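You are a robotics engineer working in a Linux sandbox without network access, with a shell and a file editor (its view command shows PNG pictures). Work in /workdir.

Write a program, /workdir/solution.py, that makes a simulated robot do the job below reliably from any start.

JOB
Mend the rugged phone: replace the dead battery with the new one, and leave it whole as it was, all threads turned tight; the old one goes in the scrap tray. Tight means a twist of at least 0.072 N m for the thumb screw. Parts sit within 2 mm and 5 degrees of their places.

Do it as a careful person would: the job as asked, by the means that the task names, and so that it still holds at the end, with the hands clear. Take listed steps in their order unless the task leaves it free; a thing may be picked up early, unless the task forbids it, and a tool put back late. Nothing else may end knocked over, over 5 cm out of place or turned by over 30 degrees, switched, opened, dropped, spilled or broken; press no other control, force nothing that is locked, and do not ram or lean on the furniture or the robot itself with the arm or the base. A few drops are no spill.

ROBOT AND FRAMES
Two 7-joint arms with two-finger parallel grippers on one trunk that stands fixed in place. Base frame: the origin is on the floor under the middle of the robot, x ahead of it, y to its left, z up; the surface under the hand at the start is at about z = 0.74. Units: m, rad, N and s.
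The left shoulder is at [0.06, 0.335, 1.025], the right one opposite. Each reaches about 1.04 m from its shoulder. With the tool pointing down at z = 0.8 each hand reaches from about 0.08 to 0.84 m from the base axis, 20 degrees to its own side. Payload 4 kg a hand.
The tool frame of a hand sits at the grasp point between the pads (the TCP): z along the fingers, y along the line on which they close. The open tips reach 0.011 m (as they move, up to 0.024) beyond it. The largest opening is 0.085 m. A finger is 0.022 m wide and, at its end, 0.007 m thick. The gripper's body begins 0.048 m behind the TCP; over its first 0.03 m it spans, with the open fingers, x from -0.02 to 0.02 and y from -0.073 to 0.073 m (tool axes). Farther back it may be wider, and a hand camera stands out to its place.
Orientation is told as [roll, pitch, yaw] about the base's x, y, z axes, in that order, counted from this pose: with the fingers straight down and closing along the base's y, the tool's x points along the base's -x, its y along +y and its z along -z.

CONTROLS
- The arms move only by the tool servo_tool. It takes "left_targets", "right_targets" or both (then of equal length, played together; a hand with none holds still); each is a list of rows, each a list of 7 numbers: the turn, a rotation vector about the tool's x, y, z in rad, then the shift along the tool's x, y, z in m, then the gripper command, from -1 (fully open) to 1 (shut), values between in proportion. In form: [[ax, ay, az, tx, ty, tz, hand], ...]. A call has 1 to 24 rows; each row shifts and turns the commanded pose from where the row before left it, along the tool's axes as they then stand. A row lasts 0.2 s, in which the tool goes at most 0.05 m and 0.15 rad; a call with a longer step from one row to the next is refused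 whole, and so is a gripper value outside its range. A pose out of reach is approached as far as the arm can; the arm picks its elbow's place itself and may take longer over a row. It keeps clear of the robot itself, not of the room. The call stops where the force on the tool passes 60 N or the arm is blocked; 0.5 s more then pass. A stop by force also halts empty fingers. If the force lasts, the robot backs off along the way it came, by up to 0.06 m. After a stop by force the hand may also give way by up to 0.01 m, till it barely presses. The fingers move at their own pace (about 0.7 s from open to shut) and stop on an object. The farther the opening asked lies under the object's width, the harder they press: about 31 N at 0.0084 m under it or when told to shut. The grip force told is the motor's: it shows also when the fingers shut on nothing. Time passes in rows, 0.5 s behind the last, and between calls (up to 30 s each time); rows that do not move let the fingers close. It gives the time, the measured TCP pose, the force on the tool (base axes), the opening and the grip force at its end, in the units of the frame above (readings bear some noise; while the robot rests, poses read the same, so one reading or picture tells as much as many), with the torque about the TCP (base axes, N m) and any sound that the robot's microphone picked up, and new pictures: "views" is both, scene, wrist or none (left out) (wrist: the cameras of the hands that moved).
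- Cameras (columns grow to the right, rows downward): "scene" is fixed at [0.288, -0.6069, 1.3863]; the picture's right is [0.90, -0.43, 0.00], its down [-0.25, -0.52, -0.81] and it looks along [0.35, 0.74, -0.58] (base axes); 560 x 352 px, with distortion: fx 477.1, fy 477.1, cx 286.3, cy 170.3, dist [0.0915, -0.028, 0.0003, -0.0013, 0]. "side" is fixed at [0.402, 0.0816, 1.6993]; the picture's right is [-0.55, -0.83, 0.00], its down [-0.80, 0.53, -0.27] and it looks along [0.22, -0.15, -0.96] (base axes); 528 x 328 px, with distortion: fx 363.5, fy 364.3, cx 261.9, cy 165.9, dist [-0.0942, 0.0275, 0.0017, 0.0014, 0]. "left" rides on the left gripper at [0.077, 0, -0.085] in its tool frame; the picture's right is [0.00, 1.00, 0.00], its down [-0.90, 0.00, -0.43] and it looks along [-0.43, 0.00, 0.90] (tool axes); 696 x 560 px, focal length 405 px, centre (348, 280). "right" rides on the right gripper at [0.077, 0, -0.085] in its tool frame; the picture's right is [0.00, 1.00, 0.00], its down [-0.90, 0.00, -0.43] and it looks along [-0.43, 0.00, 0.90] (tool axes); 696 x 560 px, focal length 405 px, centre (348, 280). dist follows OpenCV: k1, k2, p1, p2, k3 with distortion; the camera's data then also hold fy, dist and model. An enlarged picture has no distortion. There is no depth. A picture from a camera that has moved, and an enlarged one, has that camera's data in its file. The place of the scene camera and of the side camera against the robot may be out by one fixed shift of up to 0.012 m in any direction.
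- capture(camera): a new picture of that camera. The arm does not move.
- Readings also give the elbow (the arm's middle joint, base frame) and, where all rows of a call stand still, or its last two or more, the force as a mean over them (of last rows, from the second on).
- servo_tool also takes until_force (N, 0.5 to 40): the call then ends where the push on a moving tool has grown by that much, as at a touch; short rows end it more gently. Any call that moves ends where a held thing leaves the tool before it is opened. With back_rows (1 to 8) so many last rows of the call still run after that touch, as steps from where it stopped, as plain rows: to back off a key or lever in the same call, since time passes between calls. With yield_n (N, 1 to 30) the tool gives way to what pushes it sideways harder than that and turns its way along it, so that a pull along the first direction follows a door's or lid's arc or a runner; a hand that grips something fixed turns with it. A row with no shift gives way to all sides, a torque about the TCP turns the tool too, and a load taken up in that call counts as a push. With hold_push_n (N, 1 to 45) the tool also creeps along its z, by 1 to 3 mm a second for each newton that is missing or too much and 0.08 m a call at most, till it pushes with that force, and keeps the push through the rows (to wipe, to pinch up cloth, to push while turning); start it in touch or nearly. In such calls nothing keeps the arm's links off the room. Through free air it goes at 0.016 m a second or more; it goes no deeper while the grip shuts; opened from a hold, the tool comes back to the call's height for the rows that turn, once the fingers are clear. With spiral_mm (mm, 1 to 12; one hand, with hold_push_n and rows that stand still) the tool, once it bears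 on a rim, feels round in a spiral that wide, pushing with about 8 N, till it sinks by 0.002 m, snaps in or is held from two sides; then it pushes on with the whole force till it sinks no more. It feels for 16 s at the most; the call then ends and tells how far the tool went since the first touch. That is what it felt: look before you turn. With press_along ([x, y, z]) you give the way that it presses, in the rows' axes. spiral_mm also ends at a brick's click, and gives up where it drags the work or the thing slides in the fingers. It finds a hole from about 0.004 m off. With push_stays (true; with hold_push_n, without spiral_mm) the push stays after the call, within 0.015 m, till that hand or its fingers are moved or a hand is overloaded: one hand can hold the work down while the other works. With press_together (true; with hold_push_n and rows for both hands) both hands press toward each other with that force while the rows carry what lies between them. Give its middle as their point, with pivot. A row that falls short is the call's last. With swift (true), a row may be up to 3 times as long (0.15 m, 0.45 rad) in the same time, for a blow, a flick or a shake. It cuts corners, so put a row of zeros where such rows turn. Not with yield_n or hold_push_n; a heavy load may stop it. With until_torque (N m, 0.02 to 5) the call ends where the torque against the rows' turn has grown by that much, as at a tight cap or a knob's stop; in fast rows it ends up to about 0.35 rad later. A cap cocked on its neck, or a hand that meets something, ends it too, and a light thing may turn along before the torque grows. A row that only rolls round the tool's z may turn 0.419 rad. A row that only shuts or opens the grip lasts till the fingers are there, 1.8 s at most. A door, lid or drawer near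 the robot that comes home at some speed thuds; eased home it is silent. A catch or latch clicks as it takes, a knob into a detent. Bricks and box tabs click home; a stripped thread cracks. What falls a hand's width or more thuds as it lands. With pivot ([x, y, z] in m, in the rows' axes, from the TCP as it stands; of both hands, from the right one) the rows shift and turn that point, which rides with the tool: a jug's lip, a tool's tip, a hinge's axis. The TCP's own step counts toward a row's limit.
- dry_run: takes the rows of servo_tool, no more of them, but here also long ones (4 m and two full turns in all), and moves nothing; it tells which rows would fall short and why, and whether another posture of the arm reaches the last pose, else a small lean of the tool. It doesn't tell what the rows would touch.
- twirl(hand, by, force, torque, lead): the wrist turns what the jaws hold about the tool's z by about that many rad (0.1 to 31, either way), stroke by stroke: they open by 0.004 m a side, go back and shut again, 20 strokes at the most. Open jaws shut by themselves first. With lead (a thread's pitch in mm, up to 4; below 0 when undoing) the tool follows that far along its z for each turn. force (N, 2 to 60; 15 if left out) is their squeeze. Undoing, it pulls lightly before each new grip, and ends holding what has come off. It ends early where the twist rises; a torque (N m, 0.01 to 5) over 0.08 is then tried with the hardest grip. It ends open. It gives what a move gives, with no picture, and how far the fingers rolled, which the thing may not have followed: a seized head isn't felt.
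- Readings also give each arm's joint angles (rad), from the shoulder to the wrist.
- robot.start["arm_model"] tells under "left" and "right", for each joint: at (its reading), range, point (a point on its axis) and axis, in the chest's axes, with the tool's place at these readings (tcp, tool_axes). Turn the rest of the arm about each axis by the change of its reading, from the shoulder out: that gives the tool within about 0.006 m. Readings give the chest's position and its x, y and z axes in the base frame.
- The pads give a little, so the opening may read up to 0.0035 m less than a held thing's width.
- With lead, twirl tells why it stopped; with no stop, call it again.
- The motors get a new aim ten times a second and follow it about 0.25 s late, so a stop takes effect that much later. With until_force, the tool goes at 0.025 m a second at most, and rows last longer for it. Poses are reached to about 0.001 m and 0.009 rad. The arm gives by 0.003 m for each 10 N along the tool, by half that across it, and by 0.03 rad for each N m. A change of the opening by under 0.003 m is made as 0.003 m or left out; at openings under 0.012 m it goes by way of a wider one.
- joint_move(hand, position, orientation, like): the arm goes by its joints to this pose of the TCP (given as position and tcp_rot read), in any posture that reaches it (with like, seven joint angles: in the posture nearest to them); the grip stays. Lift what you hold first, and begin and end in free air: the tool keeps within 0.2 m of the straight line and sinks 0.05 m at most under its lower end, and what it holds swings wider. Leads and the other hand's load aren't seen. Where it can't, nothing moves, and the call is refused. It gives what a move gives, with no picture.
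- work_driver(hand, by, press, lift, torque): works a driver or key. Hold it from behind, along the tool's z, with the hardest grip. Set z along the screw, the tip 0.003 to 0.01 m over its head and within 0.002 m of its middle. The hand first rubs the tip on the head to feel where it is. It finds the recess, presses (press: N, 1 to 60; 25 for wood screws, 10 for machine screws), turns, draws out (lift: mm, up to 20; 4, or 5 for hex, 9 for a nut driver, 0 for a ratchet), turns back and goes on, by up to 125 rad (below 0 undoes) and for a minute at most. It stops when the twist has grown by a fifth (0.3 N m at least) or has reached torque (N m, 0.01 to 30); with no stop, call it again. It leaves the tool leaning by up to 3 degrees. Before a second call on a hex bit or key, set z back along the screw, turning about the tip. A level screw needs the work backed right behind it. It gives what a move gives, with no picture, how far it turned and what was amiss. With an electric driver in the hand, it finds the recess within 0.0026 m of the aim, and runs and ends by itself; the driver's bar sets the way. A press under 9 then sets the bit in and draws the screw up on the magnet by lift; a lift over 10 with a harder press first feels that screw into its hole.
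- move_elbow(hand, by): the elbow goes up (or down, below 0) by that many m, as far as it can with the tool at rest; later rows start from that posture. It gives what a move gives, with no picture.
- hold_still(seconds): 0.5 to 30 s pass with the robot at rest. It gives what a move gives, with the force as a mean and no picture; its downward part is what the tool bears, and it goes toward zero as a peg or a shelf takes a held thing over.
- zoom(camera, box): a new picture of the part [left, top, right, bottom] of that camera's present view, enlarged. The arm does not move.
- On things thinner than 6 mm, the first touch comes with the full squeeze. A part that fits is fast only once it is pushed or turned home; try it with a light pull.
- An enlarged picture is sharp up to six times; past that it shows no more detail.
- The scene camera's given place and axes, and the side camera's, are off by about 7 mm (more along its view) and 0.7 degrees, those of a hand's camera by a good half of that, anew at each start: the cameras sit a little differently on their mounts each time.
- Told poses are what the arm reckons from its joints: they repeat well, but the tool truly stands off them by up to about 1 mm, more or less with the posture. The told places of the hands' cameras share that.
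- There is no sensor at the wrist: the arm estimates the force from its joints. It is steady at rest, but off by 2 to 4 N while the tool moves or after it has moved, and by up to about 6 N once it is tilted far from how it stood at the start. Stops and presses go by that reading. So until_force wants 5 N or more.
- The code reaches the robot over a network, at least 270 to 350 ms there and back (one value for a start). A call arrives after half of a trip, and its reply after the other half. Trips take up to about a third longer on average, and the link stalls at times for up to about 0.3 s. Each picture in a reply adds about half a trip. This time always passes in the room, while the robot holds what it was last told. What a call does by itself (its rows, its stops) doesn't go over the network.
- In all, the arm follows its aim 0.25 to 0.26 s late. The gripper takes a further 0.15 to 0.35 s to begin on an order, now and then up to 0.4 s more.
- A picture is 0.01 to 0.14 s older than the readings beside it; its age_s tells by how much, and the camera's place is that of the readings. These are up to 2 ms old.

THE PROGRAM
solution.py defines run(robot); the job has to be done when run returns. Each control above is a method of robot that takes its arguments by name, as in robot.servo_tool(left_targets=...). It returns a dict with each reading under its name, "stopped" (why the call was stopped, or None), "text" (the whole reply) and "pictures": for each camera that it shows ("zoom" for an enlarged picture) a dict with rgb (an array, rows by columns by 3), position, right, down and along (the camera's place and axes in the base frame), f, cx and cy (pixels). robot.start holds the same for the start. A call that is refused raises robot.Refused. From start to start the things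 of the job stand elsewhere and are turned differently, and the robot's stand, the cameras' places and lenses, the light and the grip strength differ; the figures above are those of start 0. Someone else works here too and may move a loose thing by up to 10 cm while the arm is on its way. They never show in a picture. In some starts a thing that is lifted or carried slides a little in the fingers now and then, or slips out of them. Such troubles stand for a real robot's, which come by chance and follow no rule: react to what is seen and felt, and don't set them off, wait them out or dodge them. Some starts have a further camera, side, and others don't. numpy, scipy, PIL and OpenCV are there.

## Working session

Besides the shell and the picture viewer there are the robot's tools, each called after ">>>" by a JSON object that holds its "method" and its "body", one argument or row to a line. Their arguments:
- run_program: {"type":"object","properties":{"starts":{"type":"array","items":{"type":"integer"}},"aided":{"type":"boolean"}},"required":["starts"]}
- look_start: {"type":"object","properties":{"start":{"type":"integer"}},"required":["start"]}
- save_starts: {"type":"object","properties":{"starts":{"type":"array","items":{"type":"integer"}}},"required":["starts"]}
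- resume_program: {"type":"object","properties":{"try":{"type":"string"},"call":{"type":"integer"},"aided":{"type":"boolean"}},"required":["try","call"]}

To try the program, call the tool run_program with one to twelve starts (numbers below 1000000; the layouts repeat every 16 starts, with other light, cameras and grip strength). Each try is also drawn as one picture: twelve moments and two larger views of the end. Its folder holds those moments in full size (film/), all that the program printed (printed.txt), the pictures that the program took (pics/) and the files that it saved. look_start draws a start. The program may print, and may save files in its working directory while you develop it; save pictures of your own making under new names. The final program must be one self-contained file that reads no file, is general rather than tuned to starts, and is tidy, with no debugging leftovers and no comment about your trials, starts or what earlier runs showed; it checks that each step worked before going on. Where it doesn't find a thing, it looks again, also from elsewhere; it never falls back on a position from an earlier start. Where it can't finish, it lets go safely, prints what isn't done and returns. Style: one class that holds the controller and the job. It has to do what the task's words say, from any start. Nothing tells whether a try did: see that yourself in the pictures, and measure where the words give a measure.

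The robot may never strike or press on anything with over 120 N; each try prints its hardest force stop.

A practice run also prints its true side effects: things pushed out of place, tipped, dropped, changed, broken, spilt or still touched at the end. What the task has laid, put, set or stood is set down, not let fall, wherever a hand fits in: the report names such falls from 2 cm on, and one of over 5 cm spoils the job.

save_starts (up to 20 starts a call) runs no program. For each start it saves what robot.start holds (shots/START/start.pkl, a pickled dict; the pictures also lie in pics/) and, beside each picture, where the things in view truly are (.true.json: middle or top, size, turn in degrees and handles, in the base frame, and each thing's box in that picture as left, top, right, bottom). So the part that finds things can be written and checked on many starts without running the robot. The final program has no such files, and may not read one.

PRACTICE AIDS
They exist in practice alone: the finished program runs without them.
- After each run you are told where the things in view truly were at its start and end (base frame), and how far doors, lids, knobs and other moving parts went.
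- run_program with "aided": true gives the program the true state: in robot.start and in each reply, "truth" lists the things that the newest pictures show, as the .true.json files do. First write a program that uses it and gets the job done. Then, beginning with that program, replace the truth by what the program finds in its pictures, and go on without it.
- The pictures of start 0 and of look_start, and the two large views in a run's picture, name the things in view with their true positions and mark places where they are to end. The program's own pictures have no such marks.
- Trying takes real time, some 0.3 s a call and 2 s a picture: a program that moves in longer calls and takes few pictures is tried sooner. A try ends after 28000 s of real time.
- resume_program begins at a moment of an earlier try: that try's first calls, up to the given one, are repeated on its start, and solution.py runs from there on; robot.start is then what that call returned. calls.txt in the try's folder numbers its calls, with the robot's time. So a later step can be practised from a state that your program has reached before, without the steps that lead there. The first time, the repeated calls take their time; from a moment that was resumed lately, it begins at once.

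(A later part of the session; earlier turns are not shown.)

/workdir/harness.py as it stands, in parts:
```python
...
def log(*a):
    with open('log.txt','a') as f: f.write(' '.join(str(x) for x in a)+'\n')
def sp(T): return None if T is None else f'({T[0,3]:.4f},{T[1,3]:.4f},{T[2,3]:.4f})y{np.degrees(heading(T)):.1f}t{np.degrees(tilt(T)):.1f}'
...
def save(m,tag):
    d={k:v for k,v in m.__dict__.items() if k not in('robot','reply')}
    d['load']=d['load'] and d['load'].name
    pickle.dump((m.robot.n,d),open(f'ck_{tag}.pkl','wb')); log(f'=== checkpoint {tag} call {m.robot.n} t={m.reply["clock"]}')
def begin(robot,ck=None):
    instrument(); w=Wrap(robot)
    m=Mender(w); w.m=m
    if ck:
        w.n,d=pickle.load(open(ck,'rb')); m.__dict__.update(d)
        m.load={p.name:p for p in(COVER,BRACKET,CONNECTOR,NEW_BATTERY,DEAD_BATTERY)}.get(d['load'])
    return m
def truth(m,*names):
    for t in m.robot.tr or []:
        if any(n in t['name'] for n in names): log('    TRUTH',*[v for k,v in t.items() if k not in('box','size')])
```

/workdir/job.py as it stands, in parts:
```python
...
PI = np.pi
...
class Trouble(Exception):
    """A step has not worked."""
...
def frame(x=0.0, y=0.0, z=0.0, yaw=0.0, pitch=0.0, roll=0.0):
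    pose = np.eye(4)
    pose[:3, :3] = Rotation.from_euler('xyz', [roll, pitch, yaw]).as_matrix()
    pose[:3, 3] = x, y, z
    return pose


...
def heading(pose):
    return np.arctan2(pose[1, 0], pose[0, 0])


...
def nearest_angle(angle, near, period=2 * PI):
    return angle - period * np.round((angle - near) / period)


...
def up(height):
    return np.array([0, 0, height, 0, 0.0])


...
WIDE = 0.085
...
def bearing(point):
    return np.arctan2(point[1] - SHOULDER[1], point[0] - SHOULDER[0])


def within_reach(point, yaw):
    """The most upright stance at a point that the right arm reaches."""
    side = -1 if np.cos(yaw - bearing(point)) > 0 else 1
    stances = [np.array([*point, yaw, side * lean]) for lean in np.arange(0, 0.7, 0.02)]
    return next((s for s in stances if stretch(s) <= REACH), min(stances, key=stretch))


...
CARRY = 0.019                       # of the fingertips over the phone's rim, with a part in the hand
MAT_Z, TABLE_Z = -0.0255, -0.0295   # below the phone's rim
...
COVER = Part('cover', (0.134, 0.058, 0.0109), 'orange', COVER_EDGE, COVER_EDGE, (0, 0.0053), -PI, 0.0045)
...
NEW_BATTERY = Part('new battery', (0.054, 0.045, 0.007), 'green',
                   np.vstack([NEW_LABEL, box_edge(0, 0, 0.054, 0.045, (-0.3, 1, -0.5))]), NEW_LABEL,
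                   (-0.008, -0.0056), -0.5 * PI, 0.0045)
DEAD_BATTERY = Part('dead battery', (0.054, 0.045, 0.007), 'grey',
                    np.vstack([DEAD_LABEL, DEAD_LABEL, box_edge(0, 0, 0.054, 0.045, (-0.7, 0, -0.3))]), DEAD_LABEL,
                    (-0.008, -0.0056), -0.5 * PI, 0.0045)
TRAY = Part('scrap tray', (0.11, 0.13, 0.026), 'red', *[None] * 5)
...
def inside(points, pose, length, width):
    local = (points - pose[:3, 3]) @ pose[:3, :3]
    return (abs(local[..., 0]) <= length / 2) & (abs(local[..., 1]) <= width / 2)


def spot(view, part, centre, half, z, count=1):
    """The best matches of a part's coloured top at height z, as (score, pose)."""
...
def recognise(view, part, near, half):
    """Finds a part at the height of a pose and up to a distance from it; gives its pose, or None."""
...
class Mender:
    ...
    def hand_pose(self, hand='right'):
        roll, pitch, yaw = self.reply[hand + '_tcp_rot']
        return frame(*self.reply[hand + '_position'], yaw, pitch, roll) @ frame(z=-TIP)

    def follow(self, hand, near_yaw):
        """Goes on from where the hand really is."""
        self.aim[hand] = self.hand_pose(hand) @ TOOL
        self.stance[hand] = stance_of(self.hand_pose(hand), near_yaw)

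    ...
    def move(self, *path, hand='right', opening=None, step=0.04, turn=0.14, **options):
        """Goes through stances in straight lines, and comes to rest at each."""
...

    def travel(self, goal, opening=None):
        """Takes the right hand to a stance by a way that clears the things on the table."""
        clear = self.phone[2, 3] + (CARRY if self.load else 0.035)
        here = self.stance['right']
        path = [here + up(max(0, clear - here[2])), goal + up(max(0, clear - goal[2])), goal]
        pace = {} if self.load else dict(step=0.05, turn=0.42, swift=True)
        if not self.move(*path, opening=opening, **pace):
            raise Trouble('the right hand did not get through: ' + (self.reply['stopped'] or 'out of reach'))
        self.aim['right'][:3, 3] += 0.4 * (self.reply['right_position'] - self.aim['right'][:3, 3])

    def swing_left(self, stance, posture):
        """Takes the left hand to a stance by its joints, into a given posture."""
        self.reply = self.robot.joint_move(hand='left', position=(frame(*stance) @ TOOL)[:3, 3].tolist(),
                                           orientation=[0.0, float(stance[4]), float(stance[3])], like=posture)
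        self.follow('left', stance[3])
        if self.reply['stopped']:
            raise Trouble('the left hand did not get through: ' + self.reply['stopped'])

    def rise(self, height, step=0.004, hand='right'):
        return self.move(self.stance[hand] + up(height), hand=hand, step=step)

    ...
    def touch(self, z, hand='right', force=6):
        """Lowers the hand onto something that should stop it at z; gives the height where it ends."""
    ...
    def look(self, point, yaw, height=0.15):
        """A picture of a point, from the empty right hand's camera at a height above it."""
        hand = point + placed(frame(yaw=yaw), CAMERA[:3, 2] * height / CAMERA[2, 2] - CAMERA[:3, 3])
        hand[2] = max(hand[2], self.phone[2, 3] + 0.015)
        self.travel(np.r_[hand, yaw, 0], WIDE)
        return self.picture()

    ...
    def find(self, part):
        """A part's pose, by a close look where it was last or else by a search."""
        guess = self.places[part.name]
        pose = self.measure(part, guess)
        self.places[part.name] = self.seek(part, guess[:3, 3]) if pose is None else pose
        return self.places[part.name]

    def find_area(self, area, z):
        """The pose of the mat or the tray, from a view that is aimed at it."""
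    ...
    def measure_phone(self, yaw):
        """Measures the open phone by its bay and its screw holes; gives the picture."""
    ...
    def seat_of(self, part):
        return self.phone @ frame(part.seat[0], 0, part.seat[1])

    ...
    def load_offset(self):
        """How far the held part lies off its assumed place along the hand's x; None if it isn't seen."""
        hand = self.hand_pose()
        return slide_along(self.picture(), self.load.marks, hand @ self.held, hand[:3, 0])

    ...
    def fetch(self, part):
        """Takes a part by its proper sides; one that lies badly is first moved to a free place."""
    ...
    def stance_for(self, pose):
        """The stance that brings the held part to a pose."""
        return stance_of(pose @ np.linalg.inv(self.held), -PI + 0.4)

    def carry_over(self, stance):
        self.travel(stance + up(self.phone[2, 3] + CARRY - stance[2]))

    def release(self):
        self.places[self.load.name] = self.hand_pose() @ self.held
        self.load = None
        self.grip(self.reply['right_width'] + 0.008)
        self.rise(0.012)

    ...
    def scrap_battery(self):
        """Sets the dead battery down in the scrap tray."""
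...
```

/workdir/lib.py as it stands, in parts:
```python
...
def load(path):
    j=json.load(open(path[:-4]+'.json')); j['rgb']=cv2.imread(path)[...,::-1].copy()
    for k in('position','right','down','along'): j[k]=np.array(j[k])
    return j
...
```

```bash
cd /workdir; sed -n 520,800p job.py
```

```text
        guess = self.places[part.name]
        pose = self.measure(part, guess)
        self.places[part.name] = self.seek(part, guess[:3, 3]) if pose is None else pose
        return self.places[part.name]

    def find_area(self, area, z):
        """The pose of the mat or the tray, from a view that is aimed at it."""
        guess = self.places.get(area.name, self.phone)
        for view, point in self.sweep(guess[:3, 3], z):
            score, pose = spot(view, area, point, 0.25, z)[0]
            if score > 0.4 and np.linalg.norm(pose[:2, 3] - point[:2]) > 0.04:
                point = pose[:3, 3]
                score, pose = spot(self.look(point, bearing(point) - 0.4, 0.3), area, point, 0.1, z)[0]
            if score > 0.55:
                self.places[area.name] = pose
                return pose
        raise Trouble(f'the {area.name} was not found')

    def choose_spots(self, part):
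        """Looks for free places for a part: on the mat, or for the cover on the table before it."""
        centre, size, colour = self.places[MAT.name][:3, 3], (0.07, 0.07), 'blue'
        if part is COVER:
            centre, size, colour = centre + [-0.19, 0.04, TABLE_Z - MAT_Z], (0.16, 0.11), 'table'
        view = self.look(centre, bearing(centre) - 0.4, 0.26)
        self.spots = free_spots(view, centre, 0.17, centre[2], size, colour, 3)

    def measure_phone(self, yaw):
        """Measures the open phone by its bay and its screw holes; gives the picture."""
        for turn in (0, 0.4, -0.4):
            view = self.look(self.phone[:3, 3], yaw + turn)
            pose, share = fit(view, OPEN_PHONE, snap(view, OPEN_PHONE, self.phone, 0.002, 0.03), FLAT)
            if share > 0.45:
                self.phone = pose
                return view
        raise Trouble('the open phone was not seen in its jig')

    def seat_of(self, part):
        return self.phone @ frame(part.seat[0], 0, part.seat[1])

    def in_seat(self, part, pose, within=0.003):
        return np.linalg.norm(pose[:3, 3] - self.seat_of(part)[:3, 3]) < within and tilt(pose) < 2 * LEVEL

    def on_phone(self, pose):
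        return inside(pose[:3, 3], self.phone, 0.2, 0.11)

    def load_offset(self):
        """How far the held part lies off its assumed place along the hand's x; None if it isn't seen."""
        hand = self.hand_pose()
        return slide_along(self.picture(), self.load.marks, hand @ self.held, hand[:3, 0])

    # ------------------------------------------------------------------------ handling

    def take(self, part, pose, turn):
        """Grips a part and lifts it a little; tells whether the fingers got hold of it."""
        yaw = self.grasp_yaw(pose, turn)
        width = part.size[1] if abs(np.cos(turn)) > 0.5 else part.size[0]
        opening, seated, flat = width + 0.009, self.in_seat(part, pose), tilt(pose) < LEVEL
        if flat or seated:
            pose = frame(*pose[:2, 3], (self.seat_of(part) if seated else pose)[2, 3], heading(pose))
            lean = max((within_reach([*place[:2, 3], self.phone[2, 3] + 0.02], yaw)[4]
                        for place in (pose, self.seat_of(part))), key=abs)
        else:
            lean = stance_of(pose @ frame(yaw=yaw - heading(pose)), yaw)[4]
        top = np.r_[pose[:3, 3], yaw, lean]
        self.travel(top + up(0.007 - tip_rise(opening, lean)), opening)
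        floor = self.touch(top[2] - part.size[2] - tip_rise(opening, lean)) + tip_rise(opening, lean)
        error = floor + part.size[2] - top[2]
        if flat and not seated and abs(error) < 0.004:
            sight = placed(frame(yaw=self.grasp_yaw(pose, part.turn)), CAMERA[:3, 2])
            top[:3] = pose[:3, 3] = pose[:3, 3] + sight * error / sight[2]
        tips = max(floor + 0.0007, top[2] - part.depth)
        if tips < top[2] - 0.0025:
            self.move(top + up(tips - top[2] - tip_rise(width, lean)), step=0.002)
            if abs(self.grip(width - 0.009) - width) < 0.003:
                x, _, z = placed(np.linalg.inv(self.hand_pose()), pose[:3, 3])
                self.load, self.held = part, frame(x, 0, z, pitch=-lean if flat else 0) @ frame(yaw=heading(pose) - yaw)
                self.held[0, 3] += self.load_offset() or 0.0
                if not self.rise(0.008, 0.002):
                    raise Trouble(f'the {part.name} did not come along')
                return True
            self.grip(opening)
        self.rise(0.012)
        return False

    def fetch(self, part):
        """Takes a part by its proper sides; one that lies badly is first moved to a free place."""
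        pose = self.find(part)
        if tilt(pose) > LEVEL or not self.take(part, pose, part.turn):
            self.choose_spots(part)
            turns = (part.turn,) if part is COVER else (part.turn + PI / 2, part.turn)
            if any(self.take(part, self.find(part), turn) for turn in turns):
                self.put_down()
            pose = self.find(part)
            if tilt(pose) > LEVEL or not self.take(part, pose, part.turn):
                raise Trouble(f'the {part.name} could not be gripped')
        if not self.on_phone(pose):
            self.spots = [pose[:3, 3] - [0, 0, part.size[2]]] + self.spots

    def stance_for(self, pose):
        """The stance that brings the held part to a pose."""
        return stance_of(pose @ np.linalg.inv(self.held), -PI + 0.4)

    def carry_over(self, stance):
        self.travel(stance + up(self.phone[2, 3] + CARRY - stance[2]))

    def release(self):
        self.places[self.load.name] = self.hand_pose() @ self.held
        self.load = None
        self.grip(self.reply['right_width'] + 0.008)
        self.rise(0.012)

    def put_down(self):
        """Sets the held part down on the first of the chosen places that proves to be free."""
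        for point in self.spots:
            stance = self.stance_for(frame(*point[:2], point[2] + self.load.size[2], heading(self.phone)))
            stance[3] = nearest_angle(stance[3], self.stance['right'][3], PI if self.on_phone(self.hand_pose()) else 2 * PI)
            self.carry_over(stance)
            self.move(stance + up(0.014))
            if self.touch(stance[2]) < stance[2] + 0.0055:
                break
        self.release()

    def stand_aside(self):
        if self.on_phone(self.hand_pose()):
            self.travel(np.r_[self.phone[:3, 3] + [-0.02, -0.17, 0.05], self.stance['right'][3], 0])

    def hold_phone(self):
        """The left hand holds the phone down in its jig, leaning out of the right hand's way."""
        if self.holding_phone:
            return
        self.stand_aside()
        self.holding_phone = True
        yaw, lean = heading(self.phone) + 2.25, PI / 3
        on_rim = np.r_[placed(self.phone, [-0.047, 0.031, 0]) - 0.011 * frame(yaw=yaw, pitch=lean)[:3, 0], yaw, lean]
        self.swing_left(on_rim + up(0.08), HOLDING)
        if not self.move(on_rim + up(0.008), hand='left') or abs(self.touch(on_rim[2], 'left') - on_rim[2]) > 0.003:
            raise Trouble('the left hand did not find the rim of the phone')
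        down = -self.aim['left'][2, :3]
        self.play([(self.stance['left'], 0.0)] * 5, 'left', hold_push_n=30, press_along=down.tolist(), push_stays=True)

    def free_phone(self):
        if self.holding_phone:
            self.stand_aside()
            self.rise(0.1, 0.02, 'left')
            self.swing_left(LEFT_REST, RESTING)
            self.holding_phone = False

    # ------------------------------------------------------------------------ the screws

    def screw_stroke(self, side, rise):
        return stroke_on(placed(self.seat_of(COVER), [side * SCREW_X, 0, 0.0012 + rise]))

    def turn_screw(self, stances, **options):
        """Goes round to the first stance with open fingers, grips, and turns through the others."""
        lead = PITCH / (2 * PI)
        here = self.stance['right'][3]
        way = [stance for stance in stances if min(here, stances[0][3]) < stance[3] < max(here, stances[0][3])]
        way = way[::-1][::2 if stances[0][4] else 1] + [stances[0]] * 2
        self.play([(stance, 0.028) for stance in way] + [(stances[0], 0.010)], swift=True)
        if abs(self.reply['right_width'] - HEAD) > 0.003:
            raise Trouble('the fingers missed a screw')
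        steps = [(stance + up(lead * (stance[3] - stances[0][3])), 0.010) for stance in stances[1:]]
        through = self.play(steps + [(steps[-1][0], 0.028)], **options)
        if not through:
            self.grip(0.028)
        return abs(self.stance['right'][3] - stances[0][3]), through

    def reach_screw(self, side, rise):
        stances = self.screw_stroke(side, rise)
        middle = stances[len(stances) // 2]
        self.travel(middle + up(0.014), 0.028)
        if not self.move(middle, step=0.004, until_force=8) and self.stance['right'][2] > middle[2] + 0.002:
            self.rise(0.012)
            raise Trouble('the fingers met something beside a screw')

    def undo_screw(self, side, turns):
        goal = self.undone[side] + turns
        self.reach_screw(side, min(self.undone[side] * PITCH, THREAD))
        while self.undone[side] < goal:
            turned, through = self.turn_screw(self.screw_stroke(side, min(self.undone[side] * PITCH, THREAD)))
            self.undone[side] += turned / (2 * PI)
            if not through:
                raise Trouble('a screw could not be turned')
        self.rise(0.014)

    # ------------------------------------------------------------------------ the steps

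    def survey(self):
        """Finds the phone, calibrates the hand's camera on the cover, and feels the cover's height."""
        self.move(LEFT_REST, hand='left', opening=0.0, step=0.05, turn=0.3, swift=True)
        for view, point in self.sweep(self.phone[:3, 3], NOMINAL_RIM):
            cover = recognise(view, COVER, frame(*point + [0, 0, COVER.seat[1]]), 0.2)
            if cover is not None:
                break
        else:
            raise Trouble('the phone was not found')
        mat = spot(view, MAT, cover[:3, 3], 0.3, NOMINAL_RIM + MAT_Z)[0][1]
        views, poses = [], []
        for offset, yaw, height in ((-0.05, 0, 0.22), (0, 0, 0.15), (0, -0.5 * PI, 0.15), (0, -1.5 * PI, 0.15),
                                    (-0.03, -PI, 0.19), (0, -PI, 0.15)):
            views.append(self.look(cover[:3, 3] + [offset, offset, 0], yaw, height))
            seen = recognise(views[-1], COVER, cover, 0.02)
            if seen is None:
                raise Trouble('the cover was not seen clearly')
            poses.append(fit(views[-1], STRIPES, seen, FREE)[0])
        stance = within_reach([*np.mean(poses, 0)[:2, 3], cover[2, 3] + 0.015], -PI)
        self.travel(stance, 0.0)
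        top = self.touch(cover[2, 3] - 0.002 - tip_rise(0, stance[4])) + tip_rise(0, stance[4])
        self.rise(0.012)
        fix, cover, error = calibrate(views, poses, top)
        if error > 1:
            raise Trouble('the views of the cover do not agree')
        self.camera_fix = self.camera_fix + fix
        self.phone = cover @ frame(z=-COVER.seat[1])
        mat[2, 3] = self.phone[2, 3] + MAT_Z
        self.places = {part.name: self.seat_of(part) for part in (COVER, BRACKET, CONNECTOR, DEAD_BATTERY)}
        self.places[MAT.name] = mat

    def undo_screws(self):
        for side in (1, -1):
            if self.undone[side] < TURNS:
                self.undo_screw(side, TURNS - self.undone[side])

    def remove(self, part):
        """Takes a part off the phone and lays it aside."""
        self.choose_spots(part)
        if part is not COVER:
            self.hold_phone()
        pose = self.find(part)
        if self.on_phone(pose):
            if not self.take(part, pose, part.turn):
                raise Trouble(f'the {part.name} could not be gripped')
            self.put_down()
            if self.on_phone(self.find(part)):
                raise Trouble(f'the {part.name} still lies on the phone')

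    def scrap_battery(self):
        """Sets the dead battery down in the scrap tray."""
        part, floor = DEAD_BATTERY, self.phone[2, 3] + MAT_Z
        for attempt in range(2):
            tray = self.find_area(TRAY, floor + TRAY.size[2] / 2)
            pose = self.places[part.name]
            if inside(pose[:3, 3], tray, 0.13, 0.15):
                pose = recognise(self.look(pose[:3, 3], bearing(pose[:3, 3]) - 0.4, 0.22), part, pose, 0.05)
                if pose is not None and inside(pose[:3, 3], tray, 0.09, 0.11) and pose[2, 3] < floor + 0.018:
                    self.places[part.name] = pose
                    return
            if attempt:
                raise Trouble('the dead battery is not in the tray')
            self.fetch(part)
            point = [*tray[:2, 3], self.phone[2, 3] + CARRY + 0.01]
            yaws = (nearest_angle(heading(tray) + self.stance['right'][3], self.stance['right'][3], PI / 2), bearing(point) - PI)
            stance = next((s for s in (within_reach(point, yaw) for yaw in yaws) if abs(s[4]) < 0.1), within_reach(point, yaws[1]))
            self.rise(point[2] - self.stance['right'][2], 0.02)
            self.travel(stance)
            resting = floor + part.size[2] - self.held[2, 3] + part.size[1] / 2 * abs(np.sin(stance[4]))
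            if self.touch(resting) > resting + 0.012:
                raise Trouble('the dead battery met something above the floor of the tray')
            self.release()
```

```bash
cd /workdir; ls runs; ls runs/027_start1 runs/027_start1/pics; cat mont.py; cat t8.py | head -50; nproc
```

```text
002_start0
003_start0
004_start0
005_start0
006_start0
007_start0
008_start0
009_start0
010_start0
011_start0
012_start0
013_start0
014_start0
015_start0
016_start0
016_start1
016_start2
016_start4
016_start7
016_start8
017_start0
018_start0
019_start0
020_start0
021_start0
022_start2
022_start3
022_start4
022_start9
023_start1
024_start1
025_start1
025_start4
026_start1
027_start1
runs/027_start1:
calls.txt
film
film.png
log.txt
pics
printed.txt
solution.py

runs/027_start1/pics:
186_right.json
186_right.png
188_right.json
188_right.png
191_right.json
191_right.png
196_right.json
196_right.png
206_right.json
206_right.png
208_right.json
208_right.png
import cv2,numpy as np,sys
fs=sys.argv[1:]
a=[cv2.imread(f) for f in fs]
a=[x[::-1,::-1] if x.shape[0]==560 else cv2.copyMakeBorder(x,0,560-x.shape[0],0,696-x.shape[1],0) for x in a]
if len(a)>1 and len(a)%2: a.append(a[0]*0)
cv2.imwrite('/workdir/v.png',a[0] if len(a)==1 else np.vstack([np.hstack(a[i:i+2]) for i in range(0,len(a),2)]))
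from vt import *
import re,sys
MOUNT=np.eye(4); MOUNT[:3,3]=CAMERA; MOUNT[:3,:3]=np.array([[0,1,0],[0.9025,0,0.4308],[0.4308,0,-0.9025]]).T
MOUNT[:3,:3]=Rotation.from_matrix(MOUNT[:3,:3]).as_matrix()
def views(run):
    F=[f for f in sorted(glob.glob(f'runs/{run}/pics/*right.png')) if '000_' not in f]
    L=open(f'runs/{run}/log.txt').read().split('\n'); last=None; caps=[]
    for l in L:
        m=re.search(r'\[\d+\] r\d+ .*p=(\[.*?\]) e=.* r=(\[.*?\])',l)
        if m: last=(eval(m.group(1)),eval(m.group(2)))
        if l.endswith('capture'): caps.append(last)
    F=F[-len(caps):]
    H=[frame(*p,r[2],r[1],r[0])@frame(z=-TIP) for p,r in caps]
    return [ld(f) for f in F],H,F
if __name__=='__main__':
  for run in ('025_start1','025_start4'):
    V,H,F=views(run)
    for mode in 'AB':
        W=[v._replace(camera=h@MOUNT) for v,h in zip(V,H)] if mode=='A' else V
        cover=recognise(W[0],COVER,(0.64,-0.05),0.2,0.7743,0); poses=[]
        for v in W[1:7]:
            seen=recognise(v,COVER,cover[:3,3],0.02,cover[2,3],0); poses.append(fit(v,STRIPES,seen,FREE)[0])
        fix,c,e=calibrate(W[1:7],poses,0.7752); print(mode,fix,sp(c),e)
        R=np.array([fit(corrected(v,fix),STRIPES,c,FLAT)[0][:2,3]-c[:2,3] for v in W[1:7]]); print((R*1e3).round(2).T)
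2
```

```bash
cd /workdir; python mont.py runs/027_start1/pics/188_right.png runs/027_start1/pics/191_right.png runs/027_start1/pics/196_right.png runs/027_start1/pics/206_right.png
```

```text
(no output)
```

View /workdir/v.png

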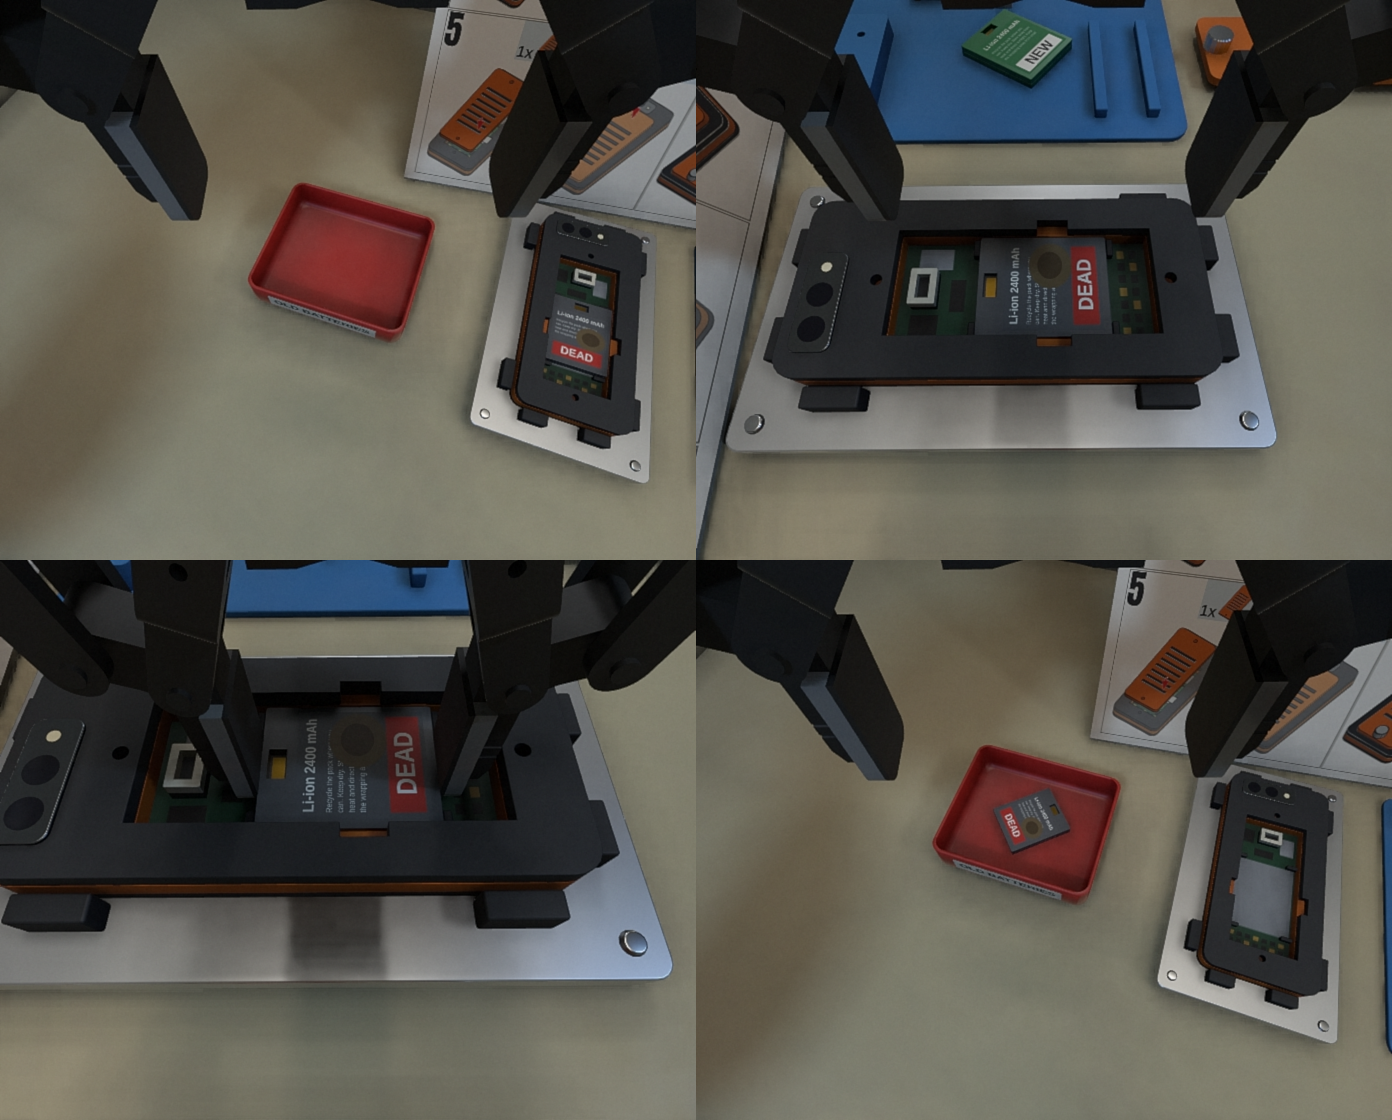

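```bash
cd /workdir; python - <<'E'
s=open('job.py').read()
old=s[s.index("    def travel(self, goal, opening=None):"):s.index("    def swing_left")]
new='''    def travel(self, goal, opening=None, exact=True):
        """Takes the right hand to a stance by a way that clears the things on the table."""
        clear = self.phone[2, 3] + (CARRY if self.load else 0.035)
        here = self.stance['right']
        path = [here + up(max(0, clear - here[2])), goal + up(max(0, clear - goal[2])), goal]
        pace = {} if self.load else dict(step=0.05, turn=0.42, swift=True)
        if not self.move(*path, opening=opening, **pace) and (exact or self.reply['stopped']):
            raise Trouble('the right hand did not get through: ' + (self.reply['stopped'] or 'out of reach'))
        self.aim['right'][:3, 3] += 0.4 * (self.reply['right_position'] - self.aim['right'][:3, 3])

'''
s=s.replace(old,new)
s=s.replace("self.travel(np.r_[hand, yaw, 0], WIDE)","self.travel(np.r_[hand, yaw, 0], WIDE, exact=False)")
old=s[s.index("    def scrap_battery(self):"):]
new='''    def scrap_battery(self):
        """Sets the dead battery down in the scrap tray."""
        part, floor = DEAD_BATTERY, self.phone[2, 3] + MAT_Z
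        tray = self.find_area(TRAY, floor + TRAY.size[2] / 2)
        self.fetch(part)
        point, yaw = [*tray[:2, 3], self.phone[2, 3] + CARRY + 0.01], self.stance['right'][3]
        square = within_reach(point, nearest_angle(heading(tray), yaw, PI / 2))
        stance = square if abs(square[4]) < 0.1 else within_reach(point, bearing(point) - PI)
        self.rise(point[2] - self.stance['right'][2], 0.02)
        self.travel(stance)
        resting = floor + part.size[2] - self.held[2, 3] + part.size[1] / 2 * abs(np.sin(stance[4]))
        self.move(stance + up(resting + 0.03 - stance[2]))
        if self.touch(resting) > resting + 0.012:
            raise Trouble('the dead battery met something above the floor of the tray')
        self.release()
        view = self.look(tray[:3, 3], bearing(point) - 0.4, 0.24)
        pose = recognise(view, part, frame(*tray[:2, 3], floor + part.size[2], heading(self.places[part.name])), 0.06)
        score, tray = spot(view, TRAY, tray[:3, 3], 0.1, tray[2, 3])[0]
        if pose is None or score < 0.25 or not inside(pose[:3, 3], tray, 0.09, 0.11) or pose[2, 3] > floor + 0.018:
            raise Trouble('the dead battery is not in the tray')
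        self.places[part.name] = pose
'''
s=s.replace(old,new)
open('job.py','w').write(s)
E
cat > solution.py <<'E'
import sys; sys.path.insert(0,'/workdir')
from harness import *
def probe(m,part,offs,force=6):
    seat=m.seat_of(part)
    for o in offs:
        st=m.stance_for(seat@frame(o[0]/1e3,o[1]/1e3))
        hov=st+up(-part.seat[1]+part.size[2]+0.002) if part is not COVER else st+up(0.008)
        m.move(hov,step=0.004)
        a=np.linalg.inv(seat)@m.hand_pose()@m.held
        z=m.touch(st[2],force=force)
        b=np.linalg.inv(seat)@m.hand_pose()@m.held
        print(part.name,o,'hover',(a[:2,3]*1e3).round(1),'end',(b[:3,3]*1e3).round(1),m.reply['right_wrist_force'],m.clicks)
        m.move(m.stance['right']+up(hov[2]-m.stance['right'][2]),step=0.004)
def run(robot):
    m=begin(robot,'/workdir/runs/026_start1/ck_connector.pkl')
    m.camera_fix=np.load('/workdir/fixA1.npy'); m.phone[1,3]+=0.0016
    for k in m.places: m.places[k]=m.places[k].copy(); m.places[k][1,3]+=0.0016
    m.places['bracket']=frame(0.638,-0.2669,0.7492); m.places['connector']=frame(0.685,-0.2541,0.7522,0.1)
    m.follow('right',m.stance['right'][3])
    m.scrap_battery(); truth(m,'dead','tray'); save(m,'scrap')
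    m.measure_phone(-PI/2); log(sp(m.phone))
    m.places[NEW_BATTERY.name]=frame(0.627,-0.194,0.7512,-0.61)
    m.fetch(NEW_BATTERY)
    m.carry_over(m.stance_for(m.seat_of(NEW_BATTERY))); m.load_offset()
    save(m,'newbat')
    probe(m,NEW_BATTERY,[(0,0),(0.6,0),(1.2,0),(2,0),(-0.6,0),(-1.2,0),(-2,0),(0,0.6),(0,1.2),(0,2),(0,-0.6),(0,-1.2),(0,-2),(0,0)]); m.load_offset()
    save(m,'probed')
E
grep -n "free_phone\|holding" runs/027_start1/log.txt | head; head -12 runs/027_start1/log.txt | cut -c1-200
```

```text
  >scrap_battery()
  >find_area(scrap tray, 0.7572)
      [146] r14  t=407.8 p=[0.5544, -0.0282, 0.9741] e=[ 0.6 -0.1  1.9] r=[0.005, 0.0, 0.106] F=[-0.3, 0.0, 0.4] Tz=-0.04 w=0.0851 g=0.0   
      [147] capture
    spot(view, scrap tray, [ 0.6196 -0.0207  0.7572], 0.2500, 0.7572) = [[0.6525, (0.6206,0.1823,0.7572)y0.0t0.0]] cpu1.4
      [148] r7  t=412.2 p=[0.5355, 0.1359, 0.9732] e=[ 1.2 -0.1  1. ] r=[0.002, 0.0, 0.344] F=[1.4, -1.0, 2.0] Tz=0.05 w=0.0851 g=0.0   
      [149] capture
    spot(view, scrap tray, [0.6206 0.1823 0.7572], 0.1000, 0.7572) = [[0.7605, (0.6236,0.1713,0.7572)y0.0t0.0]] cpu0.9
    find_area(scrap tray, 0.7572) = (0.6236,0.1713,0.7572)y0.0t0.0
  >fetch(dead battery)
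  >find(dead battery)
  >measure(dead battery, (0.6113,-0.0200,0.7641)y0.1t0.0)
```

>>> {"method": "resume_program", "body": {
  "try": "runs/026_start1",
  "call": 145,
  "aided": true
}}

```text
start 1: the program crashed; ended at 448 s after 20 calls; force stops 0; side effects: none; picture: runs/028_start1/film.png
truly, at the start (base frame, m): new battery middle [0.627, -0.194, 0.747], turned -125.0 degrees; back cover middle [0.619, -0.02, 0.769], turned -90.0 degrees; thumb screw middle [0.56, -0.02, 0.775], turned -90.0 degrees; thumb screw middle [0.678, -0.02, 0.775], turned -90.0 degrees; fix scrap top [0.618, 0.17, 0.744], turned -90.0 degrees; scrap tray middle [0.618, 0.17, 0.755], turned -90.0 degrees; rugged phone middle [0.628, -0.02, 0.762], turned -90.0 degrees; leaflet middle [0.846, -0.051, 0.873], turned -84.0 degrees
truly, at the end (base frame, m): new battery middle [0.627, -0.194, 0.747], turned -125.0 degrees; back cover middle [0.445, -0.188, 0.745], turned -90.0 degrees; battery connector middle [0.685, -0.254, 0.748], turned -85.0 degrees; battery bracket middle [0.638, -0.266, 0.747], turned -90.0 degrees; thumb screw middle [0.386, -0.187, 0.751], turned -23.0 degrees; thumb screw middle [0.504, -0.187, 0.751], turned -18.0 degrees; dead battery middle [0.623, 0.174, 0.747], turned -138.0 degrees; fix scrap top [0.618, 0.17, 0.744], turned -90.0 degrees; scrap tray middle [0.618, 0.17, 0.755], turned -90.0 degrees; rugged phone middle [0.629, -0.021, 0.762], turned -90.0 degrees; leaflet middle [0.846, -0.051, 0.873], turned -84.0 degrees
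Traceback (most recent call last):
  File "solution.py", line 20, in run
    m.scrap_battery(); truth(m,'dead','tray'); save(m,'scrap')
    ~~~~~~~~~~~~~~~^^
  File "/workdir/harness.py", line 38, in g
    r=f(*a,**k)
  File "/workdir/job.py", line 775, in scrap_battery
    raise Trouble('the dead battery is not in the tray')
job.Trouble: the dead battery is not in the tray
```

```bash
cd /workdir; tail -12 runs/028_start1/log.txt | cut -c1-260; ls runs/028_start1/pics; python mont.py $(ls runs/028_start1/pics/*right.png | tail -1)
```

```text
      [160] r2  t=434.1 p=[0.6199, 0.1706, 0.7999] e=[-0.8 -0.2 -0.1] r=[-0.004, 0.16, -2.408] F=[-0.3, -2.0, -0.6] Tz=-0.01 w=0.0541 g=25.9   
      [161] r22 {'until_force': 6} t=439.2 p=[0.6205, 0.1712, 0.7693] e=[-0.2  0.4  8.3] r=[-0.004, 0.16, -2.408] F=[-0.5, -0.3, 2.1] Tz=0.12 w=0.0541 g=25.6  row 21 (right hand): FORCE; the commanded pose now lies on the row's line, as far along as the tool g
    touch(0.7463) = 0.7456
  >release()
      [162] r1  t=441.2 p=[0.6205, 0.1712, 0.7694] e=[-0.3  0.5  0.1] r=[-0.004, 0.16, -2.408] F=[-0.6, -0.4, 1.4] Tz=0.13 w=0.0624 g=0.0   
      [163] r5  t=443.0 p=[0.6206, 0.1709, 0.7814] e=[-0.2  0.2  0.2] r=[-0.004, 0.16, -2.408] F=[0.3, 0.5, -1.2] Tz=0.06 w=0.0624 g=0.0   
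      [164] r12  t=447.5 p=[0.5624, 0.1361, 0.9119] e=[ 0.5 -0.2 -0.3] r=[0.0, -0.002, 0.33] F=[0.5, -1.2, -0.8] Tz=0.08 w=0.0851 g=0.1   
      [165] capture
    match(view, dead battery, (0.6236,0.1733,0.7512)y-47.9t0.0) = [(0.6160,0.1690,0.7639)y-48.1t0.0, 0.7677] cpu0.2
    spot(view, dead battery, [0.6236 0.1733 0.7512], 0.0600, 0.7512) = [[0.1049, (0.6226,0.1723,0.7512)y-48.0t0.0], [-0.2372, (0.5366,0.0863,0.7512)y-48.0t0.0], [-0.2372, (0.7106,0.2603,0.7512)y-48.0t0.0]] cpu0.4
    recognise(view, dead battery, (0.6236,0.1733,0.7512)y-47.9t0.0, 0.0600) = (0.6160,0.1690,0.7639)y-48.1t0.0 cpu0.7
    spot(view, scrap tray, [0.6236 0.1733 0.7572], 0.1000, 0.7572) = [[0.4148, (0.6246,0.1723,0.7572)y0.0t0.0]] cpu0.7
187_right.json
187_right.png
189_right.json
189_right.png
192_right.json
192_right.png
197_right.json
197_right.png
207_right.json
207_right.png
```

View /workdir/v.png

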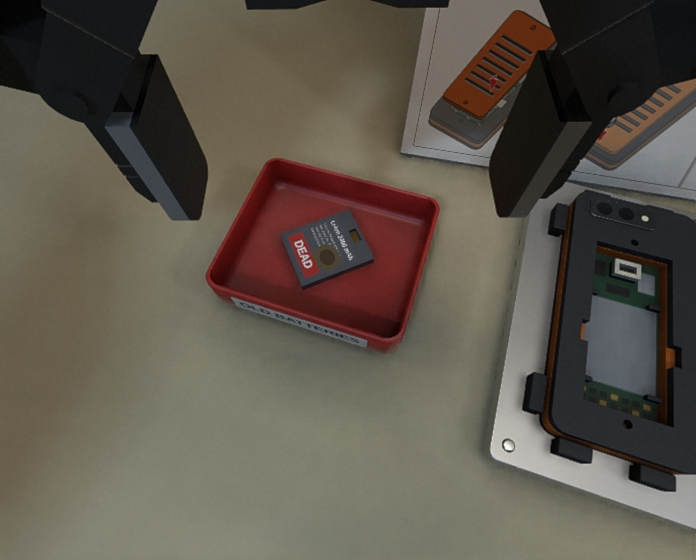

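```bash
cd /workdir; python - <<'E'
s=open('job.py').read()
old=s[s.index("    def scrap_battery(self):"):]
new='''    def scrap_battery(self):
        """Sets the dead battery down in the scrap tray."""
        part, floor = DEAD_BATTERY, self.phone[2, 3] + MAT_Z
        tray = self.find_area(TRAY, floor + TRAY.size[2] / 2)
        point = [*tray[:2, 3], self.phone[2, 3] + CARRY + 0.01]
        if not inside(self.places[part.name][:3, 3], tray, *TRAY.size[:2]):
            self.fetch(part)
            square = within_reach(point, nearest_angle(heading(tray), self.stance['right'][3], PI / 2))
            stance = square if abs(square[4]) < 0.1 else within_reach(point, bearing(point) - PI)
            self.rise(point[2] - self.stance['right'][2], 0.02)
            self.travel(stance)
            resting = floor + part.size[2] - self.held[2, 3] + part.size[1] / 2 * abs(np.sin(stance[4]))
            self.move(stance + up(resting + 0.02 - stance[2]))
            if self.touch(resting) > resting + 0.012:
                raise Trouble('the dead battery met something above the floor of the tray')
            self.release()
        view = self.look(tray[:3, 3], bearing(point) - 0.4, 0.2)
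        pose = recognise(view, part, frame(*point[:2], floor + part.size[2], heading(self.places[part.name])), 0.06)
        if not inside((self.find(part) if pose is None else pose)[:3, 3], tray, *TRAY.size[:2]):
            raise Trouble('the dead battery is not in the tray')
'''
s=s.replace(old,new)
s=s.replace("""            if score > 0.4 and np.linalg.norm(pose[:2, 3] - point[:2]) > 0.04:""","""            if score > 0.25 and np.linalg.norm(pose[:2, 3] - point[:2]) > 0.04:""").replace("            if score > 0.55:\n                self.places[area.name]","            if score > 0.35:\n                self.places[area.name]")
open('job.py','w').write(s)
E
```

```text
(no output)
```

>>> {"method": "resume_program", "body": {
  "try": "runs/026_start1",
  "call": 145,
  "aided": true
}}

```text
start 1: the program crashed; ended at 467 s after 31 calls; force stops 0; side effects: none; picture: runs/029_start1/film.png
truly, at the start (base frame, m): new battery middle [0.627, -0.194, 0.747], turned -125.0 degrees; back cover middle [0.619, -0.02, 0.769], turned -90.0 degrees; thumb screw middle [0.56, -0.02, 0.775], turned -90.0 degrees; thumb screw middle [0.678, -0.02, 0.775], turned -90.0 degrees; fix scrap top [0.618, 0.17, 0.744], turned -90.0 degrees; scrap tray middle [0.618, 0.17, 0.755], turned -90.0 degrees; rugged phone middle [0.628, -0.02, 0.762], turned -90.0 degrees; leaflet middle [0.846, -0.051, 0.873], turned -84.0 degrees
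truly, at the end (base frame, m): new battery middle [0.624, -0.188, 0.747], turned -142.0 degrees; back cover middle [0.445, -0.188, 0.745], turned -90.0 degrees; battery connector middle [0.685, -0.254, 0.748], turned -85.0 degrees; battery bracket middle [0.638, -0.266, 0.747], turned -90.0 degrees; thumb screw middle [0.386, -0.187, 0.751], turned -23.0 degrees; thumb screw middle [0.504, -0.187, 0.751], turned -18.0 degrees; dead battery middle [0.624, 0.173, 0.747], turned -138.0 degrees; fix scrap top [0.618, 0.17, 0.744], turned -90.0 degrees; rugged phone middle [0.629, -0.021, 0.762], turned -90.0 degrees; leaflet middle [0.846, -0.051, 0.873], turned -84.0 degrees; scrap tray middle [0.618, 0.17, 0.755], turned -90.0 degrees
Traceback (most recent call last):
  File "solution.py", line 24, in run
    m.carry_over(m.stance_for(m.seat_of(NEW_BATTERY))); m.load_offset()
    ~~~~~~~~~~~~^^^^^^^^^^^^^^^^^^^^^^^^^^^^^^^^^^^^^^
  File "/workdir/job.py", line 623, in carry_over
    self.travel(stance + up(self.phone[2, 3] + CARRY - stance[2]))
    ~~~~~~~~~~~^^^^^^^^^^^^^^^^^^^^^^^^^^^^^^^^^^^^^^^^^^^^^^^^^^^
  File "/workdir/job.py", line 446, in travel
    raise Trouble('the right hand did not get through: ' + (self.reply['stopped'] or 'out of reach'))
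job.Trouble: the right hand did not get through: stopped in row 4 (right hand): the held thing left the tool; the commanded pose is now the measured one
```

```bash
cd /workdir; tail -32 runs/029_start1/log.txt | cut -c1-300; ls runs/029_start1/pics; python mont.py $(ls runs/029_start1/pics/*right.png | tail -2)
```

```text
      [164] r12  t=446.3 p=[0.575, 0.1377, 0.8726] e=[ 0.8 -0.2  0.4] r=[0.002, 0.002, 0.332] F=[-1.8, 0.2, 1.0] Tz=0.01 w=0.0851 g=0.1   
      [165] capture
    match(view, dead battery, (0.6236,0.1733,0.7512)y-48.0t0.0) = [(0.6243,0.1737,0.7500)y-47.9t0.0, 0.6465] cpu0.3
    spot(view, dead battery, [0.6236 0.1733 0.7512], 0.0600, 0.7512) = [[0.1748, (0.6226,0.1723,0.7512)y-48.0t0.0], [-0.2372, (0.5366,0.0863,0.7512)y-48.0t0.0], [-0.2372, (0.7106,0.2603,0.7512)y-48.0t0.0]] cpu0.5
    recognise(view, dead battery, (0.6236,0.1733,0.7512)y-48.0t0.0, 0.0600) = (0.6243,0.1737,0.7500)y-47.9t0.0 cpu0.7
    TRUTH dead battery [0.624, 0.173, 0.747] -138.0 0 [0.744, 0.751]
    TRUTH scrap tray [0.618, 0.17, 0.755] -90.0 0 [0.74, 0.77]
=== checkpoint scrap call 165 t=446.3
  >measure_phone(-1.5708)
      [166] r8  t=450.6 p=[0.619, -0.026, 0.8341] e=[-0.6  0.1 -0.6] r=[-0.004, 0.005, -1.571] F=[-1.0, -1.4, 0.3] Tz=0.12 w=0.0851 g=0.0   
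      [167] capture
    measure_phone(-1.5708) = view
(0.6194,-0.0209,0.7697)y0.2t0.0
  >fetch(new battery)
  >find(new battery)
  >measure(new battery, (0.6270,-0.1940,0.7512)y-35.0t0.0)
      [168] r7  t=453.4 p=[0.6231, -0.1983, 0.8147] e=[-0.8  0.1 -1.5] r=[-0.003, 0.005, -2.183] F=[0.4, 1.2, 0.9] Tz=0.07 w=0.0851 g=0.1   
      [169] capture
    measure(new battery, (0.6270,-0.1940,0.7512)y-35.0t0.0) = (0.6276,-0.1935,0.7512)y-34.9t0.0
    find(new battery) = (0.6276,-0.1935,0.7512)y-34.9t0.0
  >take(new battery, (0.6276,-0.1935,0.7512)y-34.9t0.0, -1.5708)
      [170] r7  t=456.4 p=[0.6272, -0.1936, 0.7755] e=[-0.4 -0.1 -0.6] r=[-0.003, 0.003, -2.183] F=[0.3, 1.0, -1.1] Tz=0.19 w=0.0632 g=0.0   
      [171] r13 {'until_force': 6} t=459.5 p=[0.6279, -0.1935, 0.7623] e=[0.4 0.1 9.2] r=[-0.003, 0.003, -2.183] F=[-2.3, 0.0, 1.7] Tz=0.2 w=0.0632 g=0.0  row 11 (right hand): FORCE; the commanded pose now lies on the row's line, as far along as the tool got 
    touch(0.7381) = 0.7383
      [172] r4  t=461.1 p=[0.6275, -0.1935, 0.7664] e=[-0.1 -0.  -0.4] r=[-0.003, 0.005, -2.183] F=[-1.3, -0.8, -0.2] Tz=0.03 w=0.0632 g=0.1   
      [173] r1  t=462.7 p=[0.6275, -0.1935, 0.7663] e=[-0.1 -0.  -0.5] r=[-0.003, 0.005, -2.183] F=[-0.7, -0.2, -0.2] Tz=0.03 w=0.0541 g=25.8   
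  >load_offset()
      [174] capture
    load_offset() = 0.0007
      [175] r6  t=465.5 p=[0.6279, -0.1934, 0.775] e=[0.3 0.1 0.2] r=[-0.003, 0.005, -2.183] F=[1.4, -0.4, 0.4] Tz=-0.14 w=0.0541 g=25.8   
    take(new battery, (0.6276,-0.1935,0.7512)y-34.9t0.0, -1.5708) = True
      [176] r10  t=467.0 p=[0.6215, -0.1319, 0.8131] e=[  10.2 -111.6    0.4] r=[-0.005, -0.002, -1.97] F=[-1.2, -1.0, -0.4] Tz=-0.04 w=0.0424 g=0.1  row 4 (right hand): the held thing left the tool; the commanded pose is now the measured one 
187_right.json
187_right.png
189_right.json
189_right.png
192_right.json
192_right.png
197_right.json
197_right.png
207_right.json
207_right.png
209_right.json
209_right.png
211_right.json
211_right.png
216_right.json
216_right.png
```

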